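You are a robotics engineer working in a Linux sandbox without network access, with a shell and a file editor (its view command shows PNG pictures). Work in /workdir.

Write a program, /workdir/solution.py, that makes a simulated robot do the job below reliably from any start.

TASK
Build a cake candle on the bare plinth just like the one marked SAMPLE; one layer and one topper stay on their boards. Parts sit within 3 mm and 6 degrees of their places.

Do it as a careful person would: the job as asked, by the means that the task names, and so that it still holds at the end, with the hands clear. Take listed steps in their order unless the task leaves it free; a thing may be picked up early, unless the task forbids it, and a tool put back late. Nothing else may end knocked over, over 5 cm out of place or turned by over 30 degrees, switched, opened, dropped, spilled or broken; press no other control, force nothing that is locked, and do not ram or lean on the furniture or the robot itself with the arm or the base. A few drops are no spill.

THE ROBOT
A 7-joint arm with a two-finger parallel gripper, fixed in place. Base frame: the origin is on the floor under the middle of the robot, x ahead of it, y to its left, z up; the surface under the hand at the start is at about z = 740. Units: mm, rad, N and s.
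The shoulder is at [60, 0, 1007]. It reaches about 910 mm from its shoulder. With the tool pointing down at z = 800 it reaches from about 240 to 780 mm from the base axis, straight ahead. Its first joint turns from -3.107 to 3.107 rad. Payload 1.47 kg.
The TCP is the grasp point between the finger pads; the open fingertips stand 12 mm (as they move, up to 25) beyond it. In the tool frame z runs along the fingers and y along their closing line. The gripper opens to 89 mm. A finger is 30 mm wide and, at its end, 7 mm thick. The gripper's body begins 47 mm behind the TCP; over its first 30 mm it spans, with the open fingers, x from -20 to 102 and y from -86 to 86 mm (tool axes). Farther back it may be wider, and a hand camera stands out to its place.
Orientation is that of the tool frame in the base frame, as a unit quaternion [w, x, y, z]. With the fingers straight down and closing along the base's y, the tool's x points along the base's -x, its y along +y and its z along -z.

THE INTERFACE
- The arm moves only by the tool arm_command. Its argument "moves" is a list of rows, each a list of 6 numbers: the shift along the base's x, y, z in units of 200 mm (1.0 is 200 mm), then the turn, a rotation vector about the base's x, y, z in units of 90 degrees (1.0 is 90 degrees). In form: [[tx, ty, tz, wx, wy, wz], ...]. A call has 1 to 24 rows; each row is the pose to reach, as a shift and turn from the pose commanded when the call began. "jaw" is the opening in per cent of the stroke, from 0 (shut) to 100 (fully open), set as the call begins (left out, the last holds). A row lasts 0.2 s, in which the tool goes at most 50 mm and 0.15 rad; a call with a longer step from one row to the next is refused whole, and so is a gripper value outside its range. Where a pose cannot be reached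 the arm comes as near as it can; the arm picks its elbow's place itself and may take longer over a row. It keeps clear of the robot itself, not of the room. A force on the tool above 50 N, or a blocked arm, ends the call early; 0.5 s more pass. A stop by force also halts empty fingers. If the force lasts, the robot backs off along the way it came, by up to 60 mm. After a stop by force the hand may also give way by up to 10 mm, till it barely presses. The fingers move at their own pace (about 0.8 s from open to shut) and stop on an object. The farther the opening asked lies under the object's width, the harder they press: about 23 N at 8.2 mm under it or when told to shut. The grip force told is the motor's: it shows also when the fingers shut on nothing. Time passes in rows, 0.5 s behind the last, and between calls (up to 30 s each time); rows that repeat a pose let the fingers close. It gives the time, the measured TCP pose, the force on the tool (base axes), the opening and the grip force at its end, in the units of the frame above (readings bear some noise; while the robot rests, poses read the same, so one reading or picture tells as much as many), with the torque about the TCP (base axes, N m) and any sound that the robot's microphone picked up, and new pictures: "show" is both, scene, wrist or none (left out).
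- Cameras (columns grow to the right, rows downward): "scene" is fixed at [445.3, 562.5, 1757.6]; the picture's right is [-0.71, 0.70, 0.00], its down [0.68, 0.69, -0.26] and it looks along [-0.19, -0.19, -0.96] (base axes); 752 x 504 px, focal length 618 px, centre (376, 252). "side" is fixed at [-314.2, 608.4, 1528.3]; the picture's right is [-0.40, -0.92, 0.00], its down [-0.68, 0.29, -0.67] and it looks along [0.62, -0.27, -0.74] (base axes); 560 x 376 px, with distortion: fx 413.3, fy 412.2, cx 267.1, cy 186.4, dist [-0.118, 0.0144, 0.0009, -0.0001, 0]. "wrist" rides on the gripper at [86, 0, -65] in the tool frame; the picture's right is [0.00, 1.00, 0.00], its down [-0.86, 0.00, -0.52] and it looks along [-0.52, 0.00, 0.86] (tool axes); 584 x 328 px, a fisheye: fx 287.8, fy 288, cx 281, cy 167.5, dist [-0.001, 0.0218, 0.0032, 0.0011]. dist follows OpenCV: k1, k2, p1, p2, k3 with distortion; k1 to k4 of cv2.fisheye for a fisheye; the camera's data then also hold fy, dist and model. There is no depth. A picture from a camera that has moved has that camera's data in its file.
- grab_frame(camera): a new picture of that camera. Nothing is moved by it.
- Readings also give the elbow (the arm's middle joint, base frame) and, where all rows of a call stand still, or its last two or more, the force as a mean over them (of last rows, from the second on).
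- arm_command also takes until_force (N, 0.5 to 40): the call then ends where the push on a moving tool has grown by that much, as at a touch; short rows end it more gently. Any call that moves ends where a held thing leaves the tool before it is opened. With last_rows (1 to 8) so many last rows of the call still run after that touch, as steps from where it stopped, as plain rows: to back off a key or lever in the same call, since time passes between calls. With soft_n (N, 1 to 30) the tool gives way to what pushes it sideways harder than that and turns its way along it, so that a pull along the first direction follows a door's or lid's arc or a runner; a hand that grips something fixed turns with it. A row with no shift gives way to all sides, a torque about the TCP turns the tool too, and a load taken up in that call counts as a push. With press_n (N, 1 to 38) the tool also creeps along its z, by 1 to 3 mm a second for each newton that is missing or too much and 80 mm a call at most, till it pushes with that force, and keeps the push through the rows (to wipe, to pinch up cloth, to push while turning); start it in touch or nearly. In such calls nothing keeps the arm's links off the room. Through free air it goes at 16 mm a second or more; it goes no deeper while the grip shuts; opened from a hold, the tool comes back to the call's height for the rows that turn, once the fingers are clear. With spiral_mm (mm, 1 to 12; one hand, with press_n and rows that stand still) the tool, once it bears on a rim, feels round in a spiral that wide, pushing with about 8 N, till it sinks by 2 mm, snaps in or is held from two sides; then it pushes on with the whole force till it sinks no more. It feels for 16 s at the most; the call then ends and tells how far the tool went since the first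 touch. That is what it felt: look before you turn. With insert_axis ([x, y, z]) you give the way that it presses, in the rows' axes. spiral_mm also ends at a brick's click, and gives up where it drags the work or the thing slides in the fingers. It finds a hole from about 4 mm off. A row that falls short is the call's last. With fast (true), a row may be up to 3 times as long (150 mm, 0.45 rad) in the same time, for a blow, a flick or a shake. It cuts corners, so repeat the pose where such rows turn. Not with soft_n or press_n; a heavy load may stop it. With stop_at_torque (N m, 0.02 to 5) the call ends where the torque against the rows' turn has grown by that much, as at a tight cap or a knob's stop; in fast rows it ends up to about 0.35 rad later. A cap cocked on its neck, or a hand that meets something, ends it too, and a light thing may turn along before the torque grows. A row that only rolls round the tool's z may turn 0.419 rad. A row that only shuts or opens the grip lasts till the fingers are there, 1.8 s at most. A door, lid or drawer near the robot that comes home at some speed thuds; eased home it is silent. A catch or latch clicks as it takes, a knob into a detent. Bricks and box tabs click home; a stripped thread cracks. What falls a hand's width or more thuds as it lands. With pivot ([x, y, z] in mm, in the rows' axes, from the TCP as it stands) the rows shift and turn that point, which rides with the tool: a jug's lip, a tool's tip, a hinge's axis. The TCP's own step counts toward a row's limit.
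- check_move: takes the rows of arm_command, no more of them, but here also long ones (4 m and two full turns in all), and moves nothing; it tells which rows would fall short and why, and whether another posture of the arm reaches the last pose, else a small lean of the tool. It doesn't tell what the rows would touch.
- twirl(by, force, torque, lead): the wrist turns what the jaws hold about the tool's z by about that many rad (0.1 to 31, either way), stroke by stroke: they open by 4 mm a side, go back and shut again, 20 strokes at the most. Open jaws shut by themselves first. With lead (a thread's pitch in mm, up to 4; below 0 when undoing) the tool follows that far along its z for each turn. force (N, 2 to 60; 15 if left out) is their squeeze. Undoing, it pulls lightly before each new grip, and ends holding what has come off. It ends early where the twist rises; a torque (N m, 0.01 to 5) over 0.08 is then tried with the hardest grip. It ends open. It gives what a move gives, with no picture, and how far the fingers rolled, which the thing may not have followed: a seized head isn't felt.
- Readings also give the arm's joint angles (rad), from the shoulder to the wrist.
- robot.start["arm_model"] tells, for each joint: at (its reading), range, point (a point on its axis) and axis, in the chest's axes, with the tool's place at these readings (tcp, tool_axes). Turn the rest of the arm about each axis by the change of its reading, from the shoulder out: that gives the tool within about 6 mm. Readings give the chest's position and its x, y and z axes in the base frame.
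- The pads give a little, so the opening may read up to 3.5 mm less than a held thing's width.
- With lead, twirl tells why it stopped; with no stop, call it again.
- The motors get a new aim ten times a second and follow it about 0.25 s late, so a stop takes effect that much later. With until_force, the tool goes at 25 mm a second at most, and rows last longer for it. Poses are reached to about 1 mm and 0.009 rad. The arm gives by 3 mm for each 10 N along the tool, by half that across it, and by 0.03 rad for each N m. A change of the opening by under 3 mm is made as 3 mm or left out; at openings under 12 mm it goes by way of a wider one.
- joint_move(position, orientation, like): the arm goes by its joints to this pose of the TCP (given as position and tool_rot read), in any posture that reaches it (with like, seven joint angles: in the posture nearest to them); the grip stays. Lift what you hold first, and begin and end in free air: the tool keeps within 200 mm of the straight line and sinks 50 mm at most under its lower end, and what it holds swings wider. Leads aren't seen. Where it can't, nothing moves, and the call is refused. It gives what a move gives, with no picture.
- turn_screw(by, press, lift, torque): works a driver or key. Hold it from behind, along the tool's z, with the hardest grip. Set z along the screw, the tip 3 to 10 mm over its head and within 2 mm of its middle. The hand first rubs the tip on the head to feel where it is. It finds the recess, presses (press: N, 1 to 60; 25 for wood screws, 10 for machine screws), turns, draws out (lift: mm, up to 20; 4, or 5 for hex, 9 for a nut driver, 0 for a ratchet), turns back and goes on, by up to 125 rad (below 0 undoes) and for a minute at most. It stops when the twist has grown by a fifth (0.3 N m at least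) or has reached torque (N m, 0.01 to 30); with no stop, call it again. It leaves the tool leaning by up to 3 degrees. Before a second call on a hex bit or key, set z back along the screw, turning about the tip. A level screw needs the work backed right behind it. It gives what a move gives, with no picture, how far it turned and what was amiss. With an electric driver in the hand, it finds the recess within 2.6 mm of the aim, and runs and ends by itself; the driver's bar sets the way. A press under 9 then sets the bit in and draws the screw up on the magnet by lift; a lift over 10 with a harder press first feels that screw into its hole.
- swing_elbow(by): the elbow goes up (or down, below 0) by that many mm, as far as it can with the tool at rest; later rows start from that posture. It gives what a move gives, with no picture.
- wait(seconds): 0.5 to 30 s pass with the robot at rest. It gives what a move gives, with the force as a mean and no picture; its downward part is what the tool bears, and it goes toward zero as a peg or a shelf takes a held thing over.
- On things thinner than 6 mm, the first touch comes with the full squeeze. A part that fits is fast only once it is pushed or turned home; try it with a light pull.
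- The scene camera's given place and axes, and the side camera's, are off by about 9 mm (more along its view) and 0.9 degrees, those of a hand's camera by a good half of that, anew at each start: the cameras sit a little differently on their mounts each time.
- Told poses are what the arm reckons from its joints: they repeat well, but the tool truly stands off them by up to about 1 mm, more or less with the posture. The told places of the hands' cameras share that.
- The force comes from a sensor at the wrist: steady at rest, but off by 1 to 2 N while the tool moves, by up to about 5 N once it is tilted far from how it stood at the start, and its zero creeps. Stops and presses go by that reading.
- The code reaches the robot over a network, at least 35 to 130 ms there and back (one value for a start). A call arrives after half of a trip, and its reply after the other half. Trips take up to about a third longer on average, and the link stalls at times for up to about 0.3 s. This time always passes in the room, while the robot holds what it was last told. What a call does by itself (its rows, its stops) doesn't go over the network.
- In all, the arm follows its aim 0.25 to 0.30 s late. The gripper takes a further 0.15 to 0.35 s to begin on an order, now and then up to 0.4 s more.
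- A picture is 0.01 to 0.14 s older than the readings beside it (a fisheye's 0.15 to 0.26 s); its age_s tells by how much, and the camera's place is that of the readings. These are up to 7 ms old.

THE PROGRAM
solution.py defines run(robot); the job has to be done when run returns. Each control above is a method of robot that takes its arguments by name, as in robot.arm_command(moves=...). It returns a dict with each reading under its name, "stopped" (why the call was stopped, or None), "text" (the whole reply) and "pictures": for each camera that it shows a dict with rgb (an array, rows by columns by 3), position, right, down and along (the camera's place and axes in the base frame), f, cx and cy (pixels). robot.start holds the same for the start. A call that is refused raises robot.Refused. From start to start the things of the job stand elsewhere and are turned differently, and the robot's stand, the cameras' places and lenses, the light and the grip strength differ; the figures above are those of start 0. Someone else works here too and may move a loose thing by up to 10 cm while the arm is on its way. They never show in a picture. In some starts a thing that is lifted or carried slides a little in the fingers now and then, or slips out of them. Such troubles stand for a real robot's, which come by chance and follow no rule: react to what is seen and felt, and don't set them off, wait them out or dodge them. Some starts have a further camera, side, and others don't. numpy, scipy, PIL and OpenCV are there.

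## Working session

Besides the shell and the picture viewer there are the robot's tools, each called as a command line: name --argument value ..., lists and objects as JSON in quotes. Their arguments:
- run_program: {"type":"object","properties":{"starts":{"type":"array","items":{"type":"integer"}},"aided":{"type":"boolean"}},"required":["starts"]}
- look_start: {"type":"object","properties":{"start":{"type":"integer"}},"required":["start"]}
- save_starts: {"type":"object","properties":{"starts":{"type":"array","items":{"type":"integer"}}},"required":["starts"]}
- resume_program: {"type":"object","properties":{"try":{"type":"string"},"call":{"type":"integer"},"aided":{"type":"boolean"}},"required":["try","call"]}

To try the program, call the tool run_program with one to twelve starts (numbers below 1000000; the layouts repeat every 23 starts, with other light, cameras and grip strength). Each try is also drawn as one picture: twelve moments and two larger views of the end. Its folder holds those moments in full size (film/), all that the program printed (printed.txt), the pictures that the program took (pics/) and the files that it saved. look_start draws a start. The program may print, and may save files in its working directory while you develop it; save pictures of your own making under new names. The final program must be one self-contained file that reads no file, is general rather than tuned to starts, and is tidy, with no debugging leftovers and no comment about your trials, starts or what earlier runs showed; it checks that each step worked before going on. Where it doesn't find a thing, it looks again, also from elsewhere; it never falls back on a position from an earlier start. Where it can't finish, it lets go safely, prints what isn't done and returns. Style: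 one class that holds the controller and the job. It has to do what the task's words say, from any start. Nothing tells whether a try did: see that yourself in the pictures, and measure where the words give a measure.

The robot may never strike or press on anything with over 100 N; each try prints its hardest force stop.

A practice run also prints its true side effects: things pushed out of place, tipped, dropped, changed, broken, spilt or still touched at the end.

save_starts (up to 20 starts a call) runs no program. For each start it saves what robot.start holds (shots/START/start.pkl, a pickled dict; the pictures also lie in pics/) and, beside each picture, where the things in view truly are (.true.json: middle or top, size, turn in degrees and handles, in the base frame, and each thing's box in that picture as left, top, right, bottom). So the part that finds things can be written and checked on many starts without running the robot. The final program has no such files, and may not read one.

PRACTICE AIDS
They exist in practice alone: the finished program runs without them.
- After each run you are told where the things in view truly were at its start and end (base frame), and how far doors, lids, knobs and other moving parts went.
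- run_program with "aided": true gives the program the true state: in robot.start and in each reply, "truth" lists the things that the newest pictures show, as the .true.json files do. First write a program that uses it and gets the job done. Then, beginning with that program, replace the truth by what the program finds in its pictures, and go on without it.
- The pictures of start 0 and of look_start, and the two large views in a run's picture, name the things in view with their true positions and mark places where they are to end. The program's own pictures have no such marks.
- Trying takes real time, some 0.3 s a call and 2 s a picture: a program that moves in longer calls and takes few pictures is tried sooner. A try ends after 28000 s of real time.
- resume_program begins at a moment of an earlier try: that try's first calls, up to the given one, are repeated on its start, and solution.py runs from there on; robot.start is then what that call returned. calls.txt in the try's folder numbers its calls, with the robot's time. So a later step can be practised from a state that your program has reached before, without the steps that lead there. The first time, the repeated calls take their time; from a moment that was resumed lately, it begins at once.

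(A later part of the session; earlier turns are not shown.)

run_program --starts '[531,532,533,534,535,536,537,538,539,540,541,542]' --aided false

```text
start 531: the program ran to its end; ended at 506 s after 299 calls; force stops 0; side effects: none; picture: runs/042_start531/film.png
truly, at the start (base frame, mm): cake plinth middle [390.0, 507.0, 791.0], turned -55.0 degrees; brown wax layer middle [616.0, 313.0, 758.0], turned -47.0 degrees; pink wax layer middle [498.0, 204.0, 758.0], turned -47.0 degrees; yellow wax layer middle [149.0, 616.0, 758.0], turned -23.0 degrees; cream wax layer middle [557.0, 258.0, 758.0], turned -47.0 degrees; white wax layer middle [181.0, 690.0, 758.0], turned -23.0 degrees; cream swirl middle [123.0, 556.0, 761.0], turned -23.0 degrees; cream swirl middle [450.0, 160.0, 761.0], turned -47.0 degrees; wax macaron middle [485.0, 121.0, 756.0], turned -47.0 degrees; wax heart middle [414.0, 198.0, 759.0], turned -47.0 degrees; wax strawberry middle [75.0, 576.0, 759.0], turned -23.0 degrees; wax blueberry middle [171.0, 535.0, 756.0], turned -23.0 degrees; strawberry layer board middle [167.0, 659.0, 751.0], turned -23.0 degrees; green wax layer middle [212.0, 763.0, 758.0], turned -23.0 degrees
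truly, at the end (base frame, mm): cake plinth middle [390.0, 507.0, 791.0], turned -55.0 degrees; brown wax layer middle [390.0, 507.0, 762.0], turned -55.0 degrees; pink wax layer middle [390.0, 507.0, 774.0], turned -55.0 degrees; yellow wax layer middle [390.0, 508.0, 786.0], turned -54.0 degrees; cream wax layer middle [390.0, 507.0, 798.0], turned -55.0 degrees; white wax layer middle [390.0, 507.0, 810.0], turned -55.0 degrees; cream swirl middle [405.0, 486.0, 825.0], turned -54.0 degrees; cream swirl middle [375.0, 529.0, 825.0], turned 0.0 degrees; wax macaron middle [360.0, 549.0, 820.0], turned -34.0 degrees; wax heart middle [390.0, 508.0, 823.0], turned -53.0 degrees; wax strawberry middle [420.0, 465.0, 823.0], turned -46.0 degrees; wax blueberry middle [171.0, 535.0, 756.0], turned -23.0 degrees; sample cake candle middle [540.0, 564.0, 791.0], turned -20.0 degrees; strawberry layer board middle [167.0, 659.0, 751.0], turned -23.0 degrees; green wax layer middle [212.0, 763.0, 758.0], turned -23.0 degrees; macaron layer board middle [532.0, 235.0, 751.0], turned -47.0 degrees
The sample, from the bottom up: brown, pink, yellow, cream, white, heart, strawberry, macaron
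Setback: the swirl part slipped out of the fingers.
The cake candle is finished.

start 532: the program ran to its end; ended at 415 s after 255 calls; force stops 0; side effects: none; picture: runs/042_start532/film.png
truly, at the start (base frame, mm): cake plinth middle [477.0, 354.0, 791.0], turned -13.0 degrees; brown wax layer middle [657.0, 234.0, 758.0], turned -44.0 degrees; pink wax layer middle [545.0, 119.0, 758.0], turned -44.0 degrees; yellow wax layer middle [275.0, 501.0, 758.0], turned -45.0 degrees; cream wax layer middle [601.0, 176.0, 758.0], turned -44.0 degrees; white wax layer middle [332.0, 558.0, 758.0], turned -45.0 degrees; cream swirl middle [229.0, 455.0, 761.0], turned -45.0 degrees; cream swirl middle [500.0, 71.0, 761.0], turned -44.0 degrees; wax macaron middle [537.0, 35.0, 756.0], turned -44.0 degrees; wax heart middle [462.0, 107.0, 759.0], turned -44.0 degrees; wax strawberry middle [192.0, 491.0, 759.0], turned -45.0 degrees; wax blueberry middle [265.0, 418.0, 756.0], turned -45.0 degrees; strawberry layer board middle [308.0, 534.0, 751.0], turned -45.0 degrees; green wax layer middle [389.0, 614.0, 758.0], turned -45.0 degrees; sample cake candle middle [606.0, 502.0, 791.0], turned -81.0 degrees
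truly, at the end (base frame, mm): cake plinth middle [477.0, 354.0, 791.0], turned -13.0 degrees; brown wax layer middle [477.0, 354.0, 762.0], turned -13.0 degrees; pink wax layer middle [477.0, 354.0, 774.0], turned -13.0 degrees; yellow wax layer middle [477.0, 354.0, 786.0], turned -12.0 degrees; cream wax layer middle [477.0, 354.0, 798.0], turned -13.0 degrees; white wax layer middle [477.0, 354.0, 810.0], turned -12.0 degrees; cream swirl middle [502.0, 348.0, 825.0], turned -14.0 degrees; cream swirl middle [452.0, 359.0, 825.0], turned -13.0 degrees; wax macaron middle [427.0, 365.0, 820.0], turned -12.0 degrees; wax heart middle [477.0, 354.0, 823.0], turned -13.0 degrees; wax strawberry middle [528.0, 343.0, 823.0], turned -14.0 degrees; wax blueberry middle [265.0, 418.0, 756.0], turned -45.0 degrees; strawberry layer board middle [308.0, 534.0, 751.0], turned -45.0 degrees; green wax layer middle [389.0, 614.0, 758.0], turned -45.0 degrees; sample cake candle middle [606.0, 502.0, 791.0], turned -81.0 degrees; macaron layer board middle [577.0, 152.0, 751.0], turned -44.0 degrees
The sample, from the bottom up: brown, pink, yellow, cream, white, heart, strawberry, macaron
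The cake candle is finished.

start 533: the program ran to its end; ended at 502 s after 287 calls; force stops 0; side effects: none; picture: runs/042_start533/film.png
truly, at the start (base frame, mm): cake plinth middle [493.0, 521.0, 791.0], turned 33.0 degrees; brown wax layer middle [700.0, 385.0, 758.0], turned -49.0 degrees; pink wax layer middle [579.0, 280.0, 758.0], turned -49.0 degrees; yellow wax layer middle [217.0, 655.0, 758.0], turned -56.0 degrees; cream wax layer middle [639.0, 333.0, 758.0], turned -49.0 degrees; white wax layer middle [284.0, 700.0, 758.0], turned -56.0 degrees; cream swirl middle [163.0, 618.0, 761.0], turned -56.0 degrees; cream swirl middle [529.0, 237.0, 761.0], turned -49.0 degrees; wax macaron middle [563.0, 198.0, 756.0], turned -49.0 degrees; wax heart middle [495.0, 276.0, 759.0], turned -49.0 degrees; wax strawberry middle [133.0, 661.0, 759.0], turned -56.0 degrees; wax blueberry middle [192.0, 575.0, 756.0], turned -56.0 degrees; strawberry layer board middle [255.0, 680.0, 751.0], turned -56.0 degrees
truly, at the end (base frame, mm): cake plinth middle [493.0, 521.0, 791.0], turned 33.0 degrees; brown wax layer middle [492.0, 521.0, 762.0], turned 33.0 degrees; pink wax layer middle [494.0, 521.0, 774.0], turned 33.0 degrees; yellow wax layer middle [493.0, 522.0, 786.0], turned -147.0 degrees; cream wax layer middle [493.0, 522.0, 798.0], turned -148.0 degrees; white wax layer middle [493.0, 521.0, 810.0], turned -146.0 degrees; cream swirl middle [471.0, 507.0, 825.0], turned -147.0 degrees; cream swirl middle [515.0, 535.0, 825.0], turned 32.0 degrees; wax macaron middle [450.0, 492.0, 820.0], turned 32.0 degrees; wax heart middle [492.0, 521.0, 823.0], turned 33.0 degrees; wax strawberry middle [536.0, 549.0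, 823.0], turned 18.0 degrees; sample cake candle middle [646.0, 623.0, 791.0], turned -38.0 degrees; green wax layer middle [350.0, 744.0, 758.0], turned -56.0 degrees; strawberry layer board middle [255.0, 680.0, 751.0], turned -56.0 degrees; wax blueberry middle [192.0, 575.0, 756.0], turned -56.0 degrees; macaron layer board middle [613.0, 310.0, 751.0], turned -49.0 degrees
The sample, from the bottom up: brown, pink, yellow, cream, white, heart, strawberry, macaron
The cake candle is finished.

start 534: the program ran to its end; ended at 459 s after 273 calls; force stops 0; side effects: none; picture: runs/042_start534/film.png
truly, at the start (base frame, mm): cake plinth middle [394.0, 354.0, 791.0], turned 32.0 degrees; brown wax layer middle [692.0, 198.0, 758.0], turned -66.0 degrees; pink wax layer middle [546.0, 134.0, 758.0], turned -66.0 degrees; yellow wax layer middle [233.0, 480.0, 758.0], turned -47.0 degrees; cream wax layer middle [619.0, 166.0, 758.0], turned -66.0 degrees; white wax layer middle [292.0, 534.0, 758.0], turned -47.0 degrees; cream swirl middle [184.0, 435.0, 761.0], turned -47.0 degrees; cream swirl middle [485.0, 108.0, 761.0], turned -66.0 degrees; wax macaron middle [506.0, 60.0, 756.0], turned -66.0 degrees; wax heart middle [464.0, 156.0, 759.0], turned -66.0 degrees; wax strawberry middle [149.0, 473.0, 759.0], turned -47.0 degrees; macaron layer board middle [588.0, 153.0, 751.0], turned -66.0 degrees
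truly, at the end (base frame, mm): cake plinth middle [392.0, 350.0, 791.0], turned 32.0 degrees; brown wax layer middle [391.0, 350.0, 762.0], turned 32.0 degrees; pink wax layer middle [393.0, 350.0, 774.0], turned 31.0 degrees; yellow wax layer middle [392.0, 350.0, 786.0], turned -148.0 degrees; cream wax layer middle [392.0, 351.0, 798.0], turned 31.0 degrees; white wax layer middle [392.0, 351.0, 810.0], turned -148.0 degrees; cream swirl middle [369.0, 337.0, 825.0], turned -147.0 degrees; cream swirl middle [414.0, 364.0, 825.0], turned 33.0 degrees; wax macaron middle [436.0, 378.0, 820.0], turned 33.0 degrees; wax heart middle [391.0, 351.0, 823.0], turned 32.0 degrees; wax strawberry middle [348.0, 323.0, 823.0], turned -147.0 degrees; wax blueberry middle [220.0, 397.0, 756.0], turned -47.0 degrees; strawberry layer board middle [267.0, 511.0, 751.0], turned -47.0 degrees; green wax layer middle [350.0, 588.0, 758.0], turned -47.0 degrees; sample cake candle middle [555.0, 488.0, 791.0], turned -70.0 degrees; macaron layer board middle [588.0, 153.0, 751.0], turned -66.0 degrees
The sample, from the bottom up: brown, pink, yellow, cream, white, heart, strawberry, macaron
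Setback: the heart part slipped out of the fingers.
The cake candle is finished.

start 535: the program ran to its end; ended at 448 s after 263 calls; force stops 0; side effects: none; picture: runs/042_start535/film.png
truly, at the start (base frame, mm): cake plinth middle [263.0, 412.0, 791.0], turned -141.0 degrees; brown wax layer middle [581.0, 360.0, 758.0], turned -44.0 degrees; pink wax layer middle [470.0, 245.0, 758.0], turned -44.0 degrees; yellow wax layer middle [147.0, 579.0, 758.0], turned -40.0 degrees; cream wax layer middle [526.0, 303.0, 758.0], turned -44.0 degrees; white wax layer middle [198.0, 641.0, 758.0], turned -40.0 degrees; cream swirl middle [105.0, 529.0, 761.0], turned -40.0 degrees; cream swirl middle [424.0, 198.0, 761.0], turned -44.0 degrees; wax macaron middle [461.0, 162.0, 756.0], turned -44.0 degrees; wax heart middle [386.0, 234.0, 759.0], turned -44.0 degrees; wax strawberry middle [65.0, 562.0, 759.0], turned -40.0 degrees; macaron layer board middle [502.0, 278.0, 751.0], turned -44.0 degrees; sample cake candle middle [492.0, 576.0, 791.0], turned -70.0 degrees
truly, at the end (base frame, mm): cake plinth middle [263.0, 413.0, 791.0], turned -141.0 degrees; brown wax layer middle [264.0, 412.0, 762.0], turned 39.0 degrees; pink wax layer middle [264.0, 413.0, 774.0], turned 39.0 degrees; yellow wax layer middle [263.0, 413.0, 786.0], turned -140.0 degrees; cream wax layer middle [264.0, 413.0, 798.0], turned 40.0 degrees; white wax layer middle [263.0, 413.0, 810.0], turned -140.0 degrees; cream swirl middle [243.0, 396.0, 825.0], turned -139.0 degrees; cream swirl middle [283.0, 429.0, 825.0], turned 39.0 degrees; wax macaron middle [304.0, 446.0, 820.0], turned 40.0 degrees; wax heart middle [263.0, 413.0, 823.0], turned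 40.0 degrees; wax strawberry middle [223.0, 379.0, 823.0], turned 40.0 degrees; wax blueberry middle [145.0, 495.0, 756.0], turned -39.0 degrees; strawberry layer board middle [176.0, 615.0, 751.0], turned -40.0 degrees; green wax layer middle [248.0, 703.0, 758.0], turned -40.0 degrees; sample cake candle middle [492.0, 576.0, 791.0], turned -70.0 degrees; macaron layer board middle [501.0, 278.0, 751.0], turned -44.0 degrees
The sample, from the bottom up: brown, pink, yellow, cream, white, heart, strawberry, macaron
The cake candle is finished.

start 536: the program ran to its end; ended at 444 s after 254 calls; force stops 0; side effects: none; picture: runs/042_start536/film.png
truly, at the start (base frame, mm): cake plinth middle [451.0, 341.0, 791.0], turned -69.0 degrees; brown wax layer middle [724.0, 237.0, 758.0], turned -59.0 degrees; pink wax layer middle [586.0, 155.0, 758.0], turned -59.0 degrees; yellow wax layer middle [232.0, 527.0, 758.0], turned -27.0 degrees; cream wax layer middle [655.0, 196.0, 758.0], turned -59.0 degrees; white wax layer middle [268.0, 599.0, 758.0], turned -27.0 degrees; cream swirl middle [202.0, 468.0, 761.0], turned -27.0 degrees; cream swirl middle [530.0, 121.0, 761.0], turned -59.0 degrees; wax macaron middle [556.0, 76.0, 756.0], turned -59.0 degrees; wax heart middle [503.0, 166.0, 759.0], turned -59.0 degrees; wax strawberry middle [156.0, 492.0, 759.0], turned -27.0 degrees; wax blueberry middle [249.0, 445.0, 756.0], turned -27.0 degrees; strawberry layer board middle [252.0, 569.0, 751.0], turned -27.0 degrees; green wax layer middle [304.0, 670.0, 758.0], turned -27.0 degrees
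truly, at the end (base frame, mm): cake plinth middle [451.0, 342.0, 791.0], turned -69.0 degrees; brown wax layer middle [451.0, 342.0, 762.0], turned -70.0 degrees; pink wax layer middle [451.0, 342.0, 774.0], turned -69.0 degrees; yellow wax layer middle [451.0, 343.0, 786.0], turned -69.0 degrees; cream wax layer middle [451.0, 342.0, 798.0], turned -70.0 degrees; white wax layer middle [451.0, 342.0, 810.0], turned -69.0 degrees; cream swirl middle [460.0, 318.0, 825.0], turned -68.0 degrees; cream swirl middle [442.0, 366.0, 825.0], turned -68.0 degrees; wax macaron middle [433.0, 391.0, 820.0], turned -68.0 degrees; wax heart middle [451.0, 342.0, 823.0], turned -70.0 degrees; wax strawberry middle [469.0, 293.0, 823.0], turned -68.0 degrees; wax blueberry middle [249.0, 445.0, 756.0], turned -27.0 degrees; sample cake candle middle [592.0, 468.0, 791.0], turned -69.0 degrees; strawberry layer board middle [252.0, 568.0, 751.0], turned -27.0 degrees; green wax layer middle [303.0, 670.0, 758.0], turned -27.0 degrees; macaron layer board middle [625.0, 178.0, 751.0], turned -59.0 degrees
The sample, from the bottom up: brown, pink, yellow, cream, white, heart, strawberry, macaron
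The cake candle is finished.

start 537: the program ran to its end; ended at 479 s after 276 calls; force stops 0; side effects: none; picture: runs/042_start537/film.png
truly, at the start (base frame, mm): cake plinth middle [477.0, 427.0, 791.0], turned 50.0 degrees; brown wax layer middle [737.0, 243.0, 758.0], turned -54.0 degrees; pink wax layer middle [607.0, 150.0, 758.0], turned -54.0 degrees; yellow wax layer middle [233.0, 534.0, 758.0], turned -31.0 degrees; cream wax layer middle [672.0, 196.0, 758.0], turned -54.0 degrees; white wax layer middle [274.0, 602.0, 758.0], turned -31.0 degrees; cream swirl middle [199.0, 477.0, 761.0], turned -31.0 degrees; cream swirl middle [553.0, 111.0, 761.0], turned -54.0 degrees; wax macaron middle [584.0, 69.0, 756.0], turned -54.0 degrees; wax heart middle [523.0, 153.0, 759.0], turned -54.0 degrees; wax strawberry middle [155.0, 504.0, 759.0], turned -31.0 degrees
truly, at the end (base frame, mm): cake plinth middle [477.0, 427.0, 791.0], turned 50.0 degrees; brown wax layer middle [476.0, 427.0, 762.0], turned 51.0 degrees; pink wax layer middle [477.0, 428.0, 774.0], turned 50.0 degrees; yellow wax layer middle [477.0, 428.0, 786.0], turned -130.0 degrees; cream wax layer middle [477.0, 427.0, 798.0], turned 50.0 degrees; white wax layer middle [477.0, 428.0, 810.0], turned -130.0 degrees; cream swirl middle [460.0, 408.0, 825.0], turned -129.0 degrees; cream swirl middle [494.0, 448.0, 825.0], turned 52.0 degrees; wax macaron middle [510.0, 468.0, 820.0], turned 52.0 degrees; wax heart middle [477.0, 428.0, 823.0], turned 51.0 degrees; wax strawberry middle [444.0, 388.0, 823.0], turned -129.0 degrees; wax blueberry middle [244.0, 450.0, 756.0], turned -31.0 degrees; sample cake candle middle [634.0, 484.0, 791.0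], turned -47.0 degrees; strawberry layer board middle [257.0, 573.0, 751.0], turned -31.0 degrees; green wax layer middle [316.0, 671.0, 758.0], turned -31.0 degrees; macaron layer board middle [644.0, 177.0, 751.0], turned -54.0 degrees
truly, parts that move: room door lever turns from 0 (shut) to 40 (open) degrees: -0 at the start, -0 to -0 on the way, -0 at the end
The sample, from the bottom up: brown, pink, yellow, cream, white, heart, strawberry, macaron
The cake candle is finished.

start 538: the program ran to its end; ended at 453 s after 263 calls; force stops 0; side effects: none; picture: runs/042_start538/film.png
truly, at the start (base frame, mm): cake plinth middle [475.0, 438.0, 791.0], turned -46.0 degrees; brown wax layer middle [709.0, 310.0, 758.0], turned -46.0 degrees; pink wax layer middle [593.0, 200.0, 758.0], turned -46.0 degrees; yellow wax layer middle [218.0, 548.0, 758.0], turned -58.0 degrees; cream wax layer middle [651.0, 255.0, 758.0], turned -46.0 degrees; white wax layer middle [287.0, 590.0, 758.0], turned -58.0 degrees; cream swirl middle [162.0, 514.0, 761.0], turned -58.0 degrees; cream swirl middle [545.0, 154.0, 761.0], turned -46.0 degrees; wax macaron middle [581.0, 117.0, 756.0], turned -46.0 degrees; wax heart middle [510.0, 192.0, 759.0], turned -46.0 degrees; wax strawberry middle [135.0, 558.0, 759.0], turned -58.0 degrees; wax blueberry middle [189.0, 470.0, 756.0], turned -58.0 degrees; sample cake candle middle [568.0, 544.0, 791.0], turned -72.0 degrees; macaron layer board middle [627.0, 231.0, 751.0], turned -46.0 degrees; strawberry layer board middle [258.0, 572.0, 751.0], turned -58.0 degrees; green wax layer middle [355.0, 632.0, 758.0], turned -58.0 degrees
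truly, at the end (base frame, mm): cake plinth middle [475.0, 439.0, 791.0], turned -46.0 degrees; brown wax layer middle [475.0, 439.0, 762.0], turned -47.0 degrees; pink wax layer middle [475.0, 439.0, 774.0], turned -47.0 degrees; yellow wax layer middle [475.0, 439.0, 786.0], turned -46.0 degrees; cream wax layer middle [476.0, 439.0, 798.0], turned -46.0 degrees; white wax layer middle [475.0, 439.0, 810.0], turned -46.0 degrees; cream swirl middle [493.0, 420.0, 825.0], turned -45.0 degrees; cream swirl middle [457.0, 458.0, 825.0], turned -45.0 degrees; wax macaron middle [439.0, 477.0, 820.0], turned -45.0 degrees; wax heart middle [475.0, 439.0, 823.0], turned -45.0 degrees; wax strawberry middle [511.0, 402.0, 823.0], turned -41.0 degrees; strawberry layer board middle [258.0, 572.0, 751.0], turned -58.0 degrees; wax blueberry middle [189.0, 469.0, 756.0], turned -58.0 degrees; green wax layer middle [355.0, 632.0, 758.0], turned -58.0 degrees; sample cake candle middle [568.0, 544.0, 791.0], turned -72.0 degrees; macaron layer board middle [626.0, 231.0, 751.0], turned -46.0 degrees
The sample, from the bottom up: brown, pink, yellow, cream, white, heart, strawberry, macaron
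The cake candle is finished.

start 539: the program ran to its end; ended at 509 s after 300 calls; force stops 0; side effects: none; picture: runs/042_start539/film.png
truly, at the start (base frame, mm): cake plinth middle [497.0, 475.0, 791.0], turned -59.0 degrees; brown wax layer middle [725.0, 411.0, 758.0], turned -28.0 degrees; pink wax layer middle [650.0, 270.0, 758.0], turned -28.0 degrees; yellow wax layer middle [279.0, 595.0, 758.0], turned -56.0 degrees; cream wax layer middle [687.0, 341.0, 758.0], turned -28.0 degrees; white wax layer middle [346.0, 640.0, 758.0], turned -56.0 degrees; cream swirl middle [225.0, 558.0, 761.0], turned -56.0 degrees; cream swirl middle [618.0, 212.0, 761.0], turned -28.0 degrees; wax macaron middle [664.0, 188.0, 756.0], turned -28.0 degrees; wax heart middle [573.0, 237.0, 759.0], turned -28.0 degrees; wax strawberry middle [196.0, 601.0, 759.0], turned -56.0 degrees; macaron layer board middle [671.0, 311.0, 751.0], turned -28.0 degrees; wax blueberry middle [254.0, 515.0, 756.0], turned -56.0 degrees; sample cake candle middle [605.0, 596.0, 791.0], turned -17.0 degrees
truly, at the end (base frame, mm): cake plinth middle [497.0, 475.0, 791.0], turned -59.0 degrees; brown wax layer middle [497.0, 476.0, 762.0], turned -59.0 degrees; pink wax layer middle [498.0, 475.0, 774.0], turned -59.0 degrees; yellow wax layer middle [497.0, 476.0, 786.0], turned -58.0 degrees; cream wax layer middle [497.0, 476.0, 798.0], turned -59.0 degrees; white wax layer middle [498.0, 475.0, 810.0], turned -59.0 degrees; cream swirl middle [510.0, 453.0, 825.0], turned -59.0 degrees; cream swirl middle [484.0, 497.0, 825.0], turned -59.0 degrees; wax macaron middle [470.0, 519.0, 820.0], turned -59.0 degrees; wax heart middle [497.0, 475.0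, 823.0], turned -58.0 degrees; wax strawberry middle [524.0, 431.0, 823.0], turned -60.0 degrees; wax blueberry middle [254.0, 515.0, 756.0], turned -56.0 degrees; strawberry layer board middle [317.0, 621.0, 751.0], turned -56.0 degrees; green wax layer middle [412.0, 685.0, 758.0], turned -56.0 degrees; sample cake candle middle [605.0, 596.0, 791.0], turned -17.0 degrees; macaron layer board middle [671.0, 311.0, 751.0], turned -28.0 degrees
The sample, from the bottom up: brown, pink, yellow, cream, white, heart, strawberry, macaron
The cake candle is finished.

start 540: the program ran to its end; ended at 506 s after 286 calls; force stops 0; side effects: none; picture: runs/042_start540/film.png
truly, at the start (base frame, mm): cake plinth middle [438.0, 579.0, 791.0], turned -21.0 degrees; brown wax layer middle [741.0, 399.0, 758.0], turned -66.0 degrees; pink wax layer middle [594.0, 334.0, 758.0], turned -66.0 degrees; yellow wax layer middle [183.0, 647.0, 758.0], turned -53.0 degrees; cream wax layer middle [667.0, 367.0, 758.0], turned -66.0 degrees; white wax layer middle [247.0, 694.0, 758.0], turned -53.0 degrees; cream swirl middle [130.0, 607.0, 761.0], turned -53.0 degrees; cream swirl middle [534.0, 307.0, 761.0], turned -66.0 degrees; wax macaron middle [555.0, 260.0, 756.0], turned -66.0 degrees; wax heart middle [513.0, 355.0, 759.0], turned -66.0 degrees; wax strawberry middle [99.0, 649.0, 759.0], turned -53.0 degrees
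truly, at the end (base frame, mm): cake plinth middle [438.0, 579.0, 791.0], turned -21.0 degrees; brown wax layer middle [439.0, 579.0, 762.0], turned -22.0 degrees; pink wax layer middle [439.0, 580.0, 774.0], turned -21.0 degrees; yellow wax layer middle [438.0, 580.0, 786.0], turned -22.0 degrees; cream wax layer middle [438.0, 580.0, 798.0], turned -22.0 degrees; white wax layer middle [438.0, 580.0, 810.0], turned -22.0 degrees; cream swirl middle [462.0, 570.0, 825.0], turned -23.0 degrees; cream swirl middle [414.0, 589.0, 825.0], turned -24.0 degrees; wax macaron middle [389.0, 600.0, 820.0], turned -24.0 degrees; wax heart middle [438.0, 580.0, 823.0], turned -21.0 degrees; wax strawberry middle [486.0, 561.0, 823.0], turned -23.0 degrees; green wax layer middle [311.0, 742.0, 758.0], turned -53.0 degrees; strawberry layer board middle [220.0, 673.0, 751.0], turned -53.0 degrees; wax blueberry middle [161.0, 565.0, 756.0], turned -53.0 degrees; sample cake candle middle [574.0, 676.0, 791.0], turned -58.0 degrees; macaron layer board middle [636.0, 352.0, 751.0], turned -66.0 degrees
The sample, from the bottom up: brown, pink, yellow, cream, white, heart, strawberry, macaron
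The cake candle is finished.

start 541: the program ran to its end; ended at 624 s after 351 calls; force stops 0; side effects: none; picture: runs/042_start541/film.png
truly, at the start (base frame, mm): cake plinth middle [396.0, 515.0, 791.0], turned -41.0 degrees; brown wax layer middle [734.0, 426.0, 758.0], turned -48.0 degrees; pink wax layer middle [615.0, 319.0, 758.0], turned -48.0 degrees; yellow wax layer middle [188.0, 616.0, 758.0], turned -47.0 degrees; cream wax layer middle [675.0, 373.0, 758.0], turned -48.0 degrees; white wax layer middle [246.0, 671.0, 758.0], turned -47.0 degrees; cream swirl middle [140.0, 570.0, 761.0], turned -47.0 degrees; cream swirl middle [566.0, 275.0, 761.0], turned -48.0 degrees; wax macaron middle [601.0, 236.0, 756.0], turned -48.0 degrees; wax heart middle [531.0, 314.0, 759.0], turned -48.0 degrees; wax strawberry middle [105.0, 608.0, 759.0], turned -47.0 degrees; wax blueberry middle [176.0, 533.0, 756.0], turned -47.0 degrees
truly, at the end (base frame, mm): cake plinth middle [396.0, 515.0, 791.0], turned -41.0 degrees; brown wax layer middle [395.0, 515.0, 762.0], turned -42.0 degrees; pink wax layer middle [397.0, 515.0, 774.0], turned -42.0 degrees; yellow wax layer middle [396.0, 515.0, 786.0], turned -41.0 degrees; cream wax layer middle [396.0, 515.0, 798.0], turned -41.0 degrees; white wax layer middle [396.0, 515.0, 810.0], turned -41.0 degrees; cream swirl middle [416.0, 498.0, 825.0], turned -16.0 degrees; cream swirl middle [377.0, 532.0, 825.0], turned -41.0 degrees; wax macaron middle [358.0, 549.0, 820.0], turned -41.0 degrees; wax heart middle [396.0, 515.0, 823.0], turned -41.0 degrees; wax strawberry middle [435.0, 481.0, 823.0], turned -39.0 degrees; wax blueberry middle [176.0, 532.0, 756.0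], turned -46.0 degrees; strawberry layer board middle [222.0, 647.0, 751.0], turned -47.0 degrees; green wax layer middle [304.0, 726.0, 758.0], turned -47.0 degrees; sample cake candle middle [543.0, 664.0, 791.0], turned -24.0 degrees; macaron layer board middle [649.0, 350.0, 751.0], turned -48.0 degrees
The sample, from the bottom up: brown, pink, yellow, cream, white, heart, strawberry, macaron
Setback: something is in the way of the pink part.
Setback: the pink part slipped out of the fingers.
The cake candle is finished.

start 542: the program ran to its end; ended at 452 s after 256 calls; force stops 0; side effects: none; picture: runs/042_start542/film.png
truly, at the start (base frame, mm): cake plinth middle [414.0, 357.0, 791.0], turned -74.0 degrees; brown wax layer middle [721.0, 269.0, 758.0], turned -57.0 degrees; pink wax layer middle [587.0, 183.0, 758.0], turned -57.0 degrees; yellow wax layer middle [184.0, 519.0, 758.0], turned -61.0 degrees; cream wax layer middle [654.0, 226.0, 758.0], turned -57.0 degrees; white wax layer middle [254.0, 558.0, 758.0], turned -61.0 degrees; cream swirl middle [126.0, 488.0, 761.0], turned -61.0 degrees; cream swirl middle [531.0, 148.0, 761.0], turned -57.0 degrees; wax macaron middle [559.0, 104.0, 756.0], turned -57.0 degrees; wax heart middle [503.0, 192.0, 759.0], turned -57.0 degrees; wax strawberry middle [101.0, 533.0, 759.0], turned -61.0 degrees; green wax layer middle [324.0, 596.0, 758.0], turned -61.0 degrees; wax blueberry middle [151.0, 442.0, 756.0], turned -61.0 degrees; strawberry layer board middle [224.0, 542.0, 751.0], turned -61.0 degrees; sample cake candle middle [554.0, 583.0, 791.0], turned -26.0 degrees
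truly, at the end (base frame, mm): cake plinth middle [414.0, 357.0, 791.0], turned -74.0 degrees; brown wax layer middle [414.0, 357.0, 762.0], turned -73.0 degrees; pink wax layer middle [414.0, 358.0, 774.0], turned -73.0 degrees; yellow wax layer middle [413.0, 358.0, 786.0], turned -73.0 degrees; cream wax layer middle [414.0, 357.0, 798.0], turned -74.0 degrees; white wax layer middle [414.0, 357.0, 810.0], turned -74.0 degrees; cream swirl middle [421.0, 333.0, 825.0], turned -75.0 degrees; cream swirl middle [407.0, 382.0, 825.0], turned -75.0 degrees; wax macaron middle [400.0, 407.0, 820.0], turned -76.0 degrees; wax heart middle [414.0, 358.0, 823.0], turned -75.0 degrees; wax strawberry middle [428.0, 307.0, 823.0], turned -75.0 degrees; wax blueberry middle [151.0, 442.0, 756.0], turned -61.0 degrees; strawberry layer board middle [224.0, 542.0, 751.0], turned -61.0 degrees; green wax layer middle [324.0, 596.0, 758.0], turned -61.0 degrees; sample cake candle middle [554.0, 583.0, 791.0], turned -26.0 degrees; macaron layer board middle [625.0, 208.0, 751.0], turned -58.0 degrees
The sample, from the bottom up: brown, pink, yellow, cream, white, heart, strawberry, macaron
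The cake candle is finished.
```

```bash
cd /workdir && cmp solution.py final_v8.py && echo same && wc -l solution.py && grep -nE "open\(|pickle|truth|savez|imwrite|\.save\(" solution.py | head; grep -c "^class " solution.py
```

```text
same
1523 solution.py
2
```

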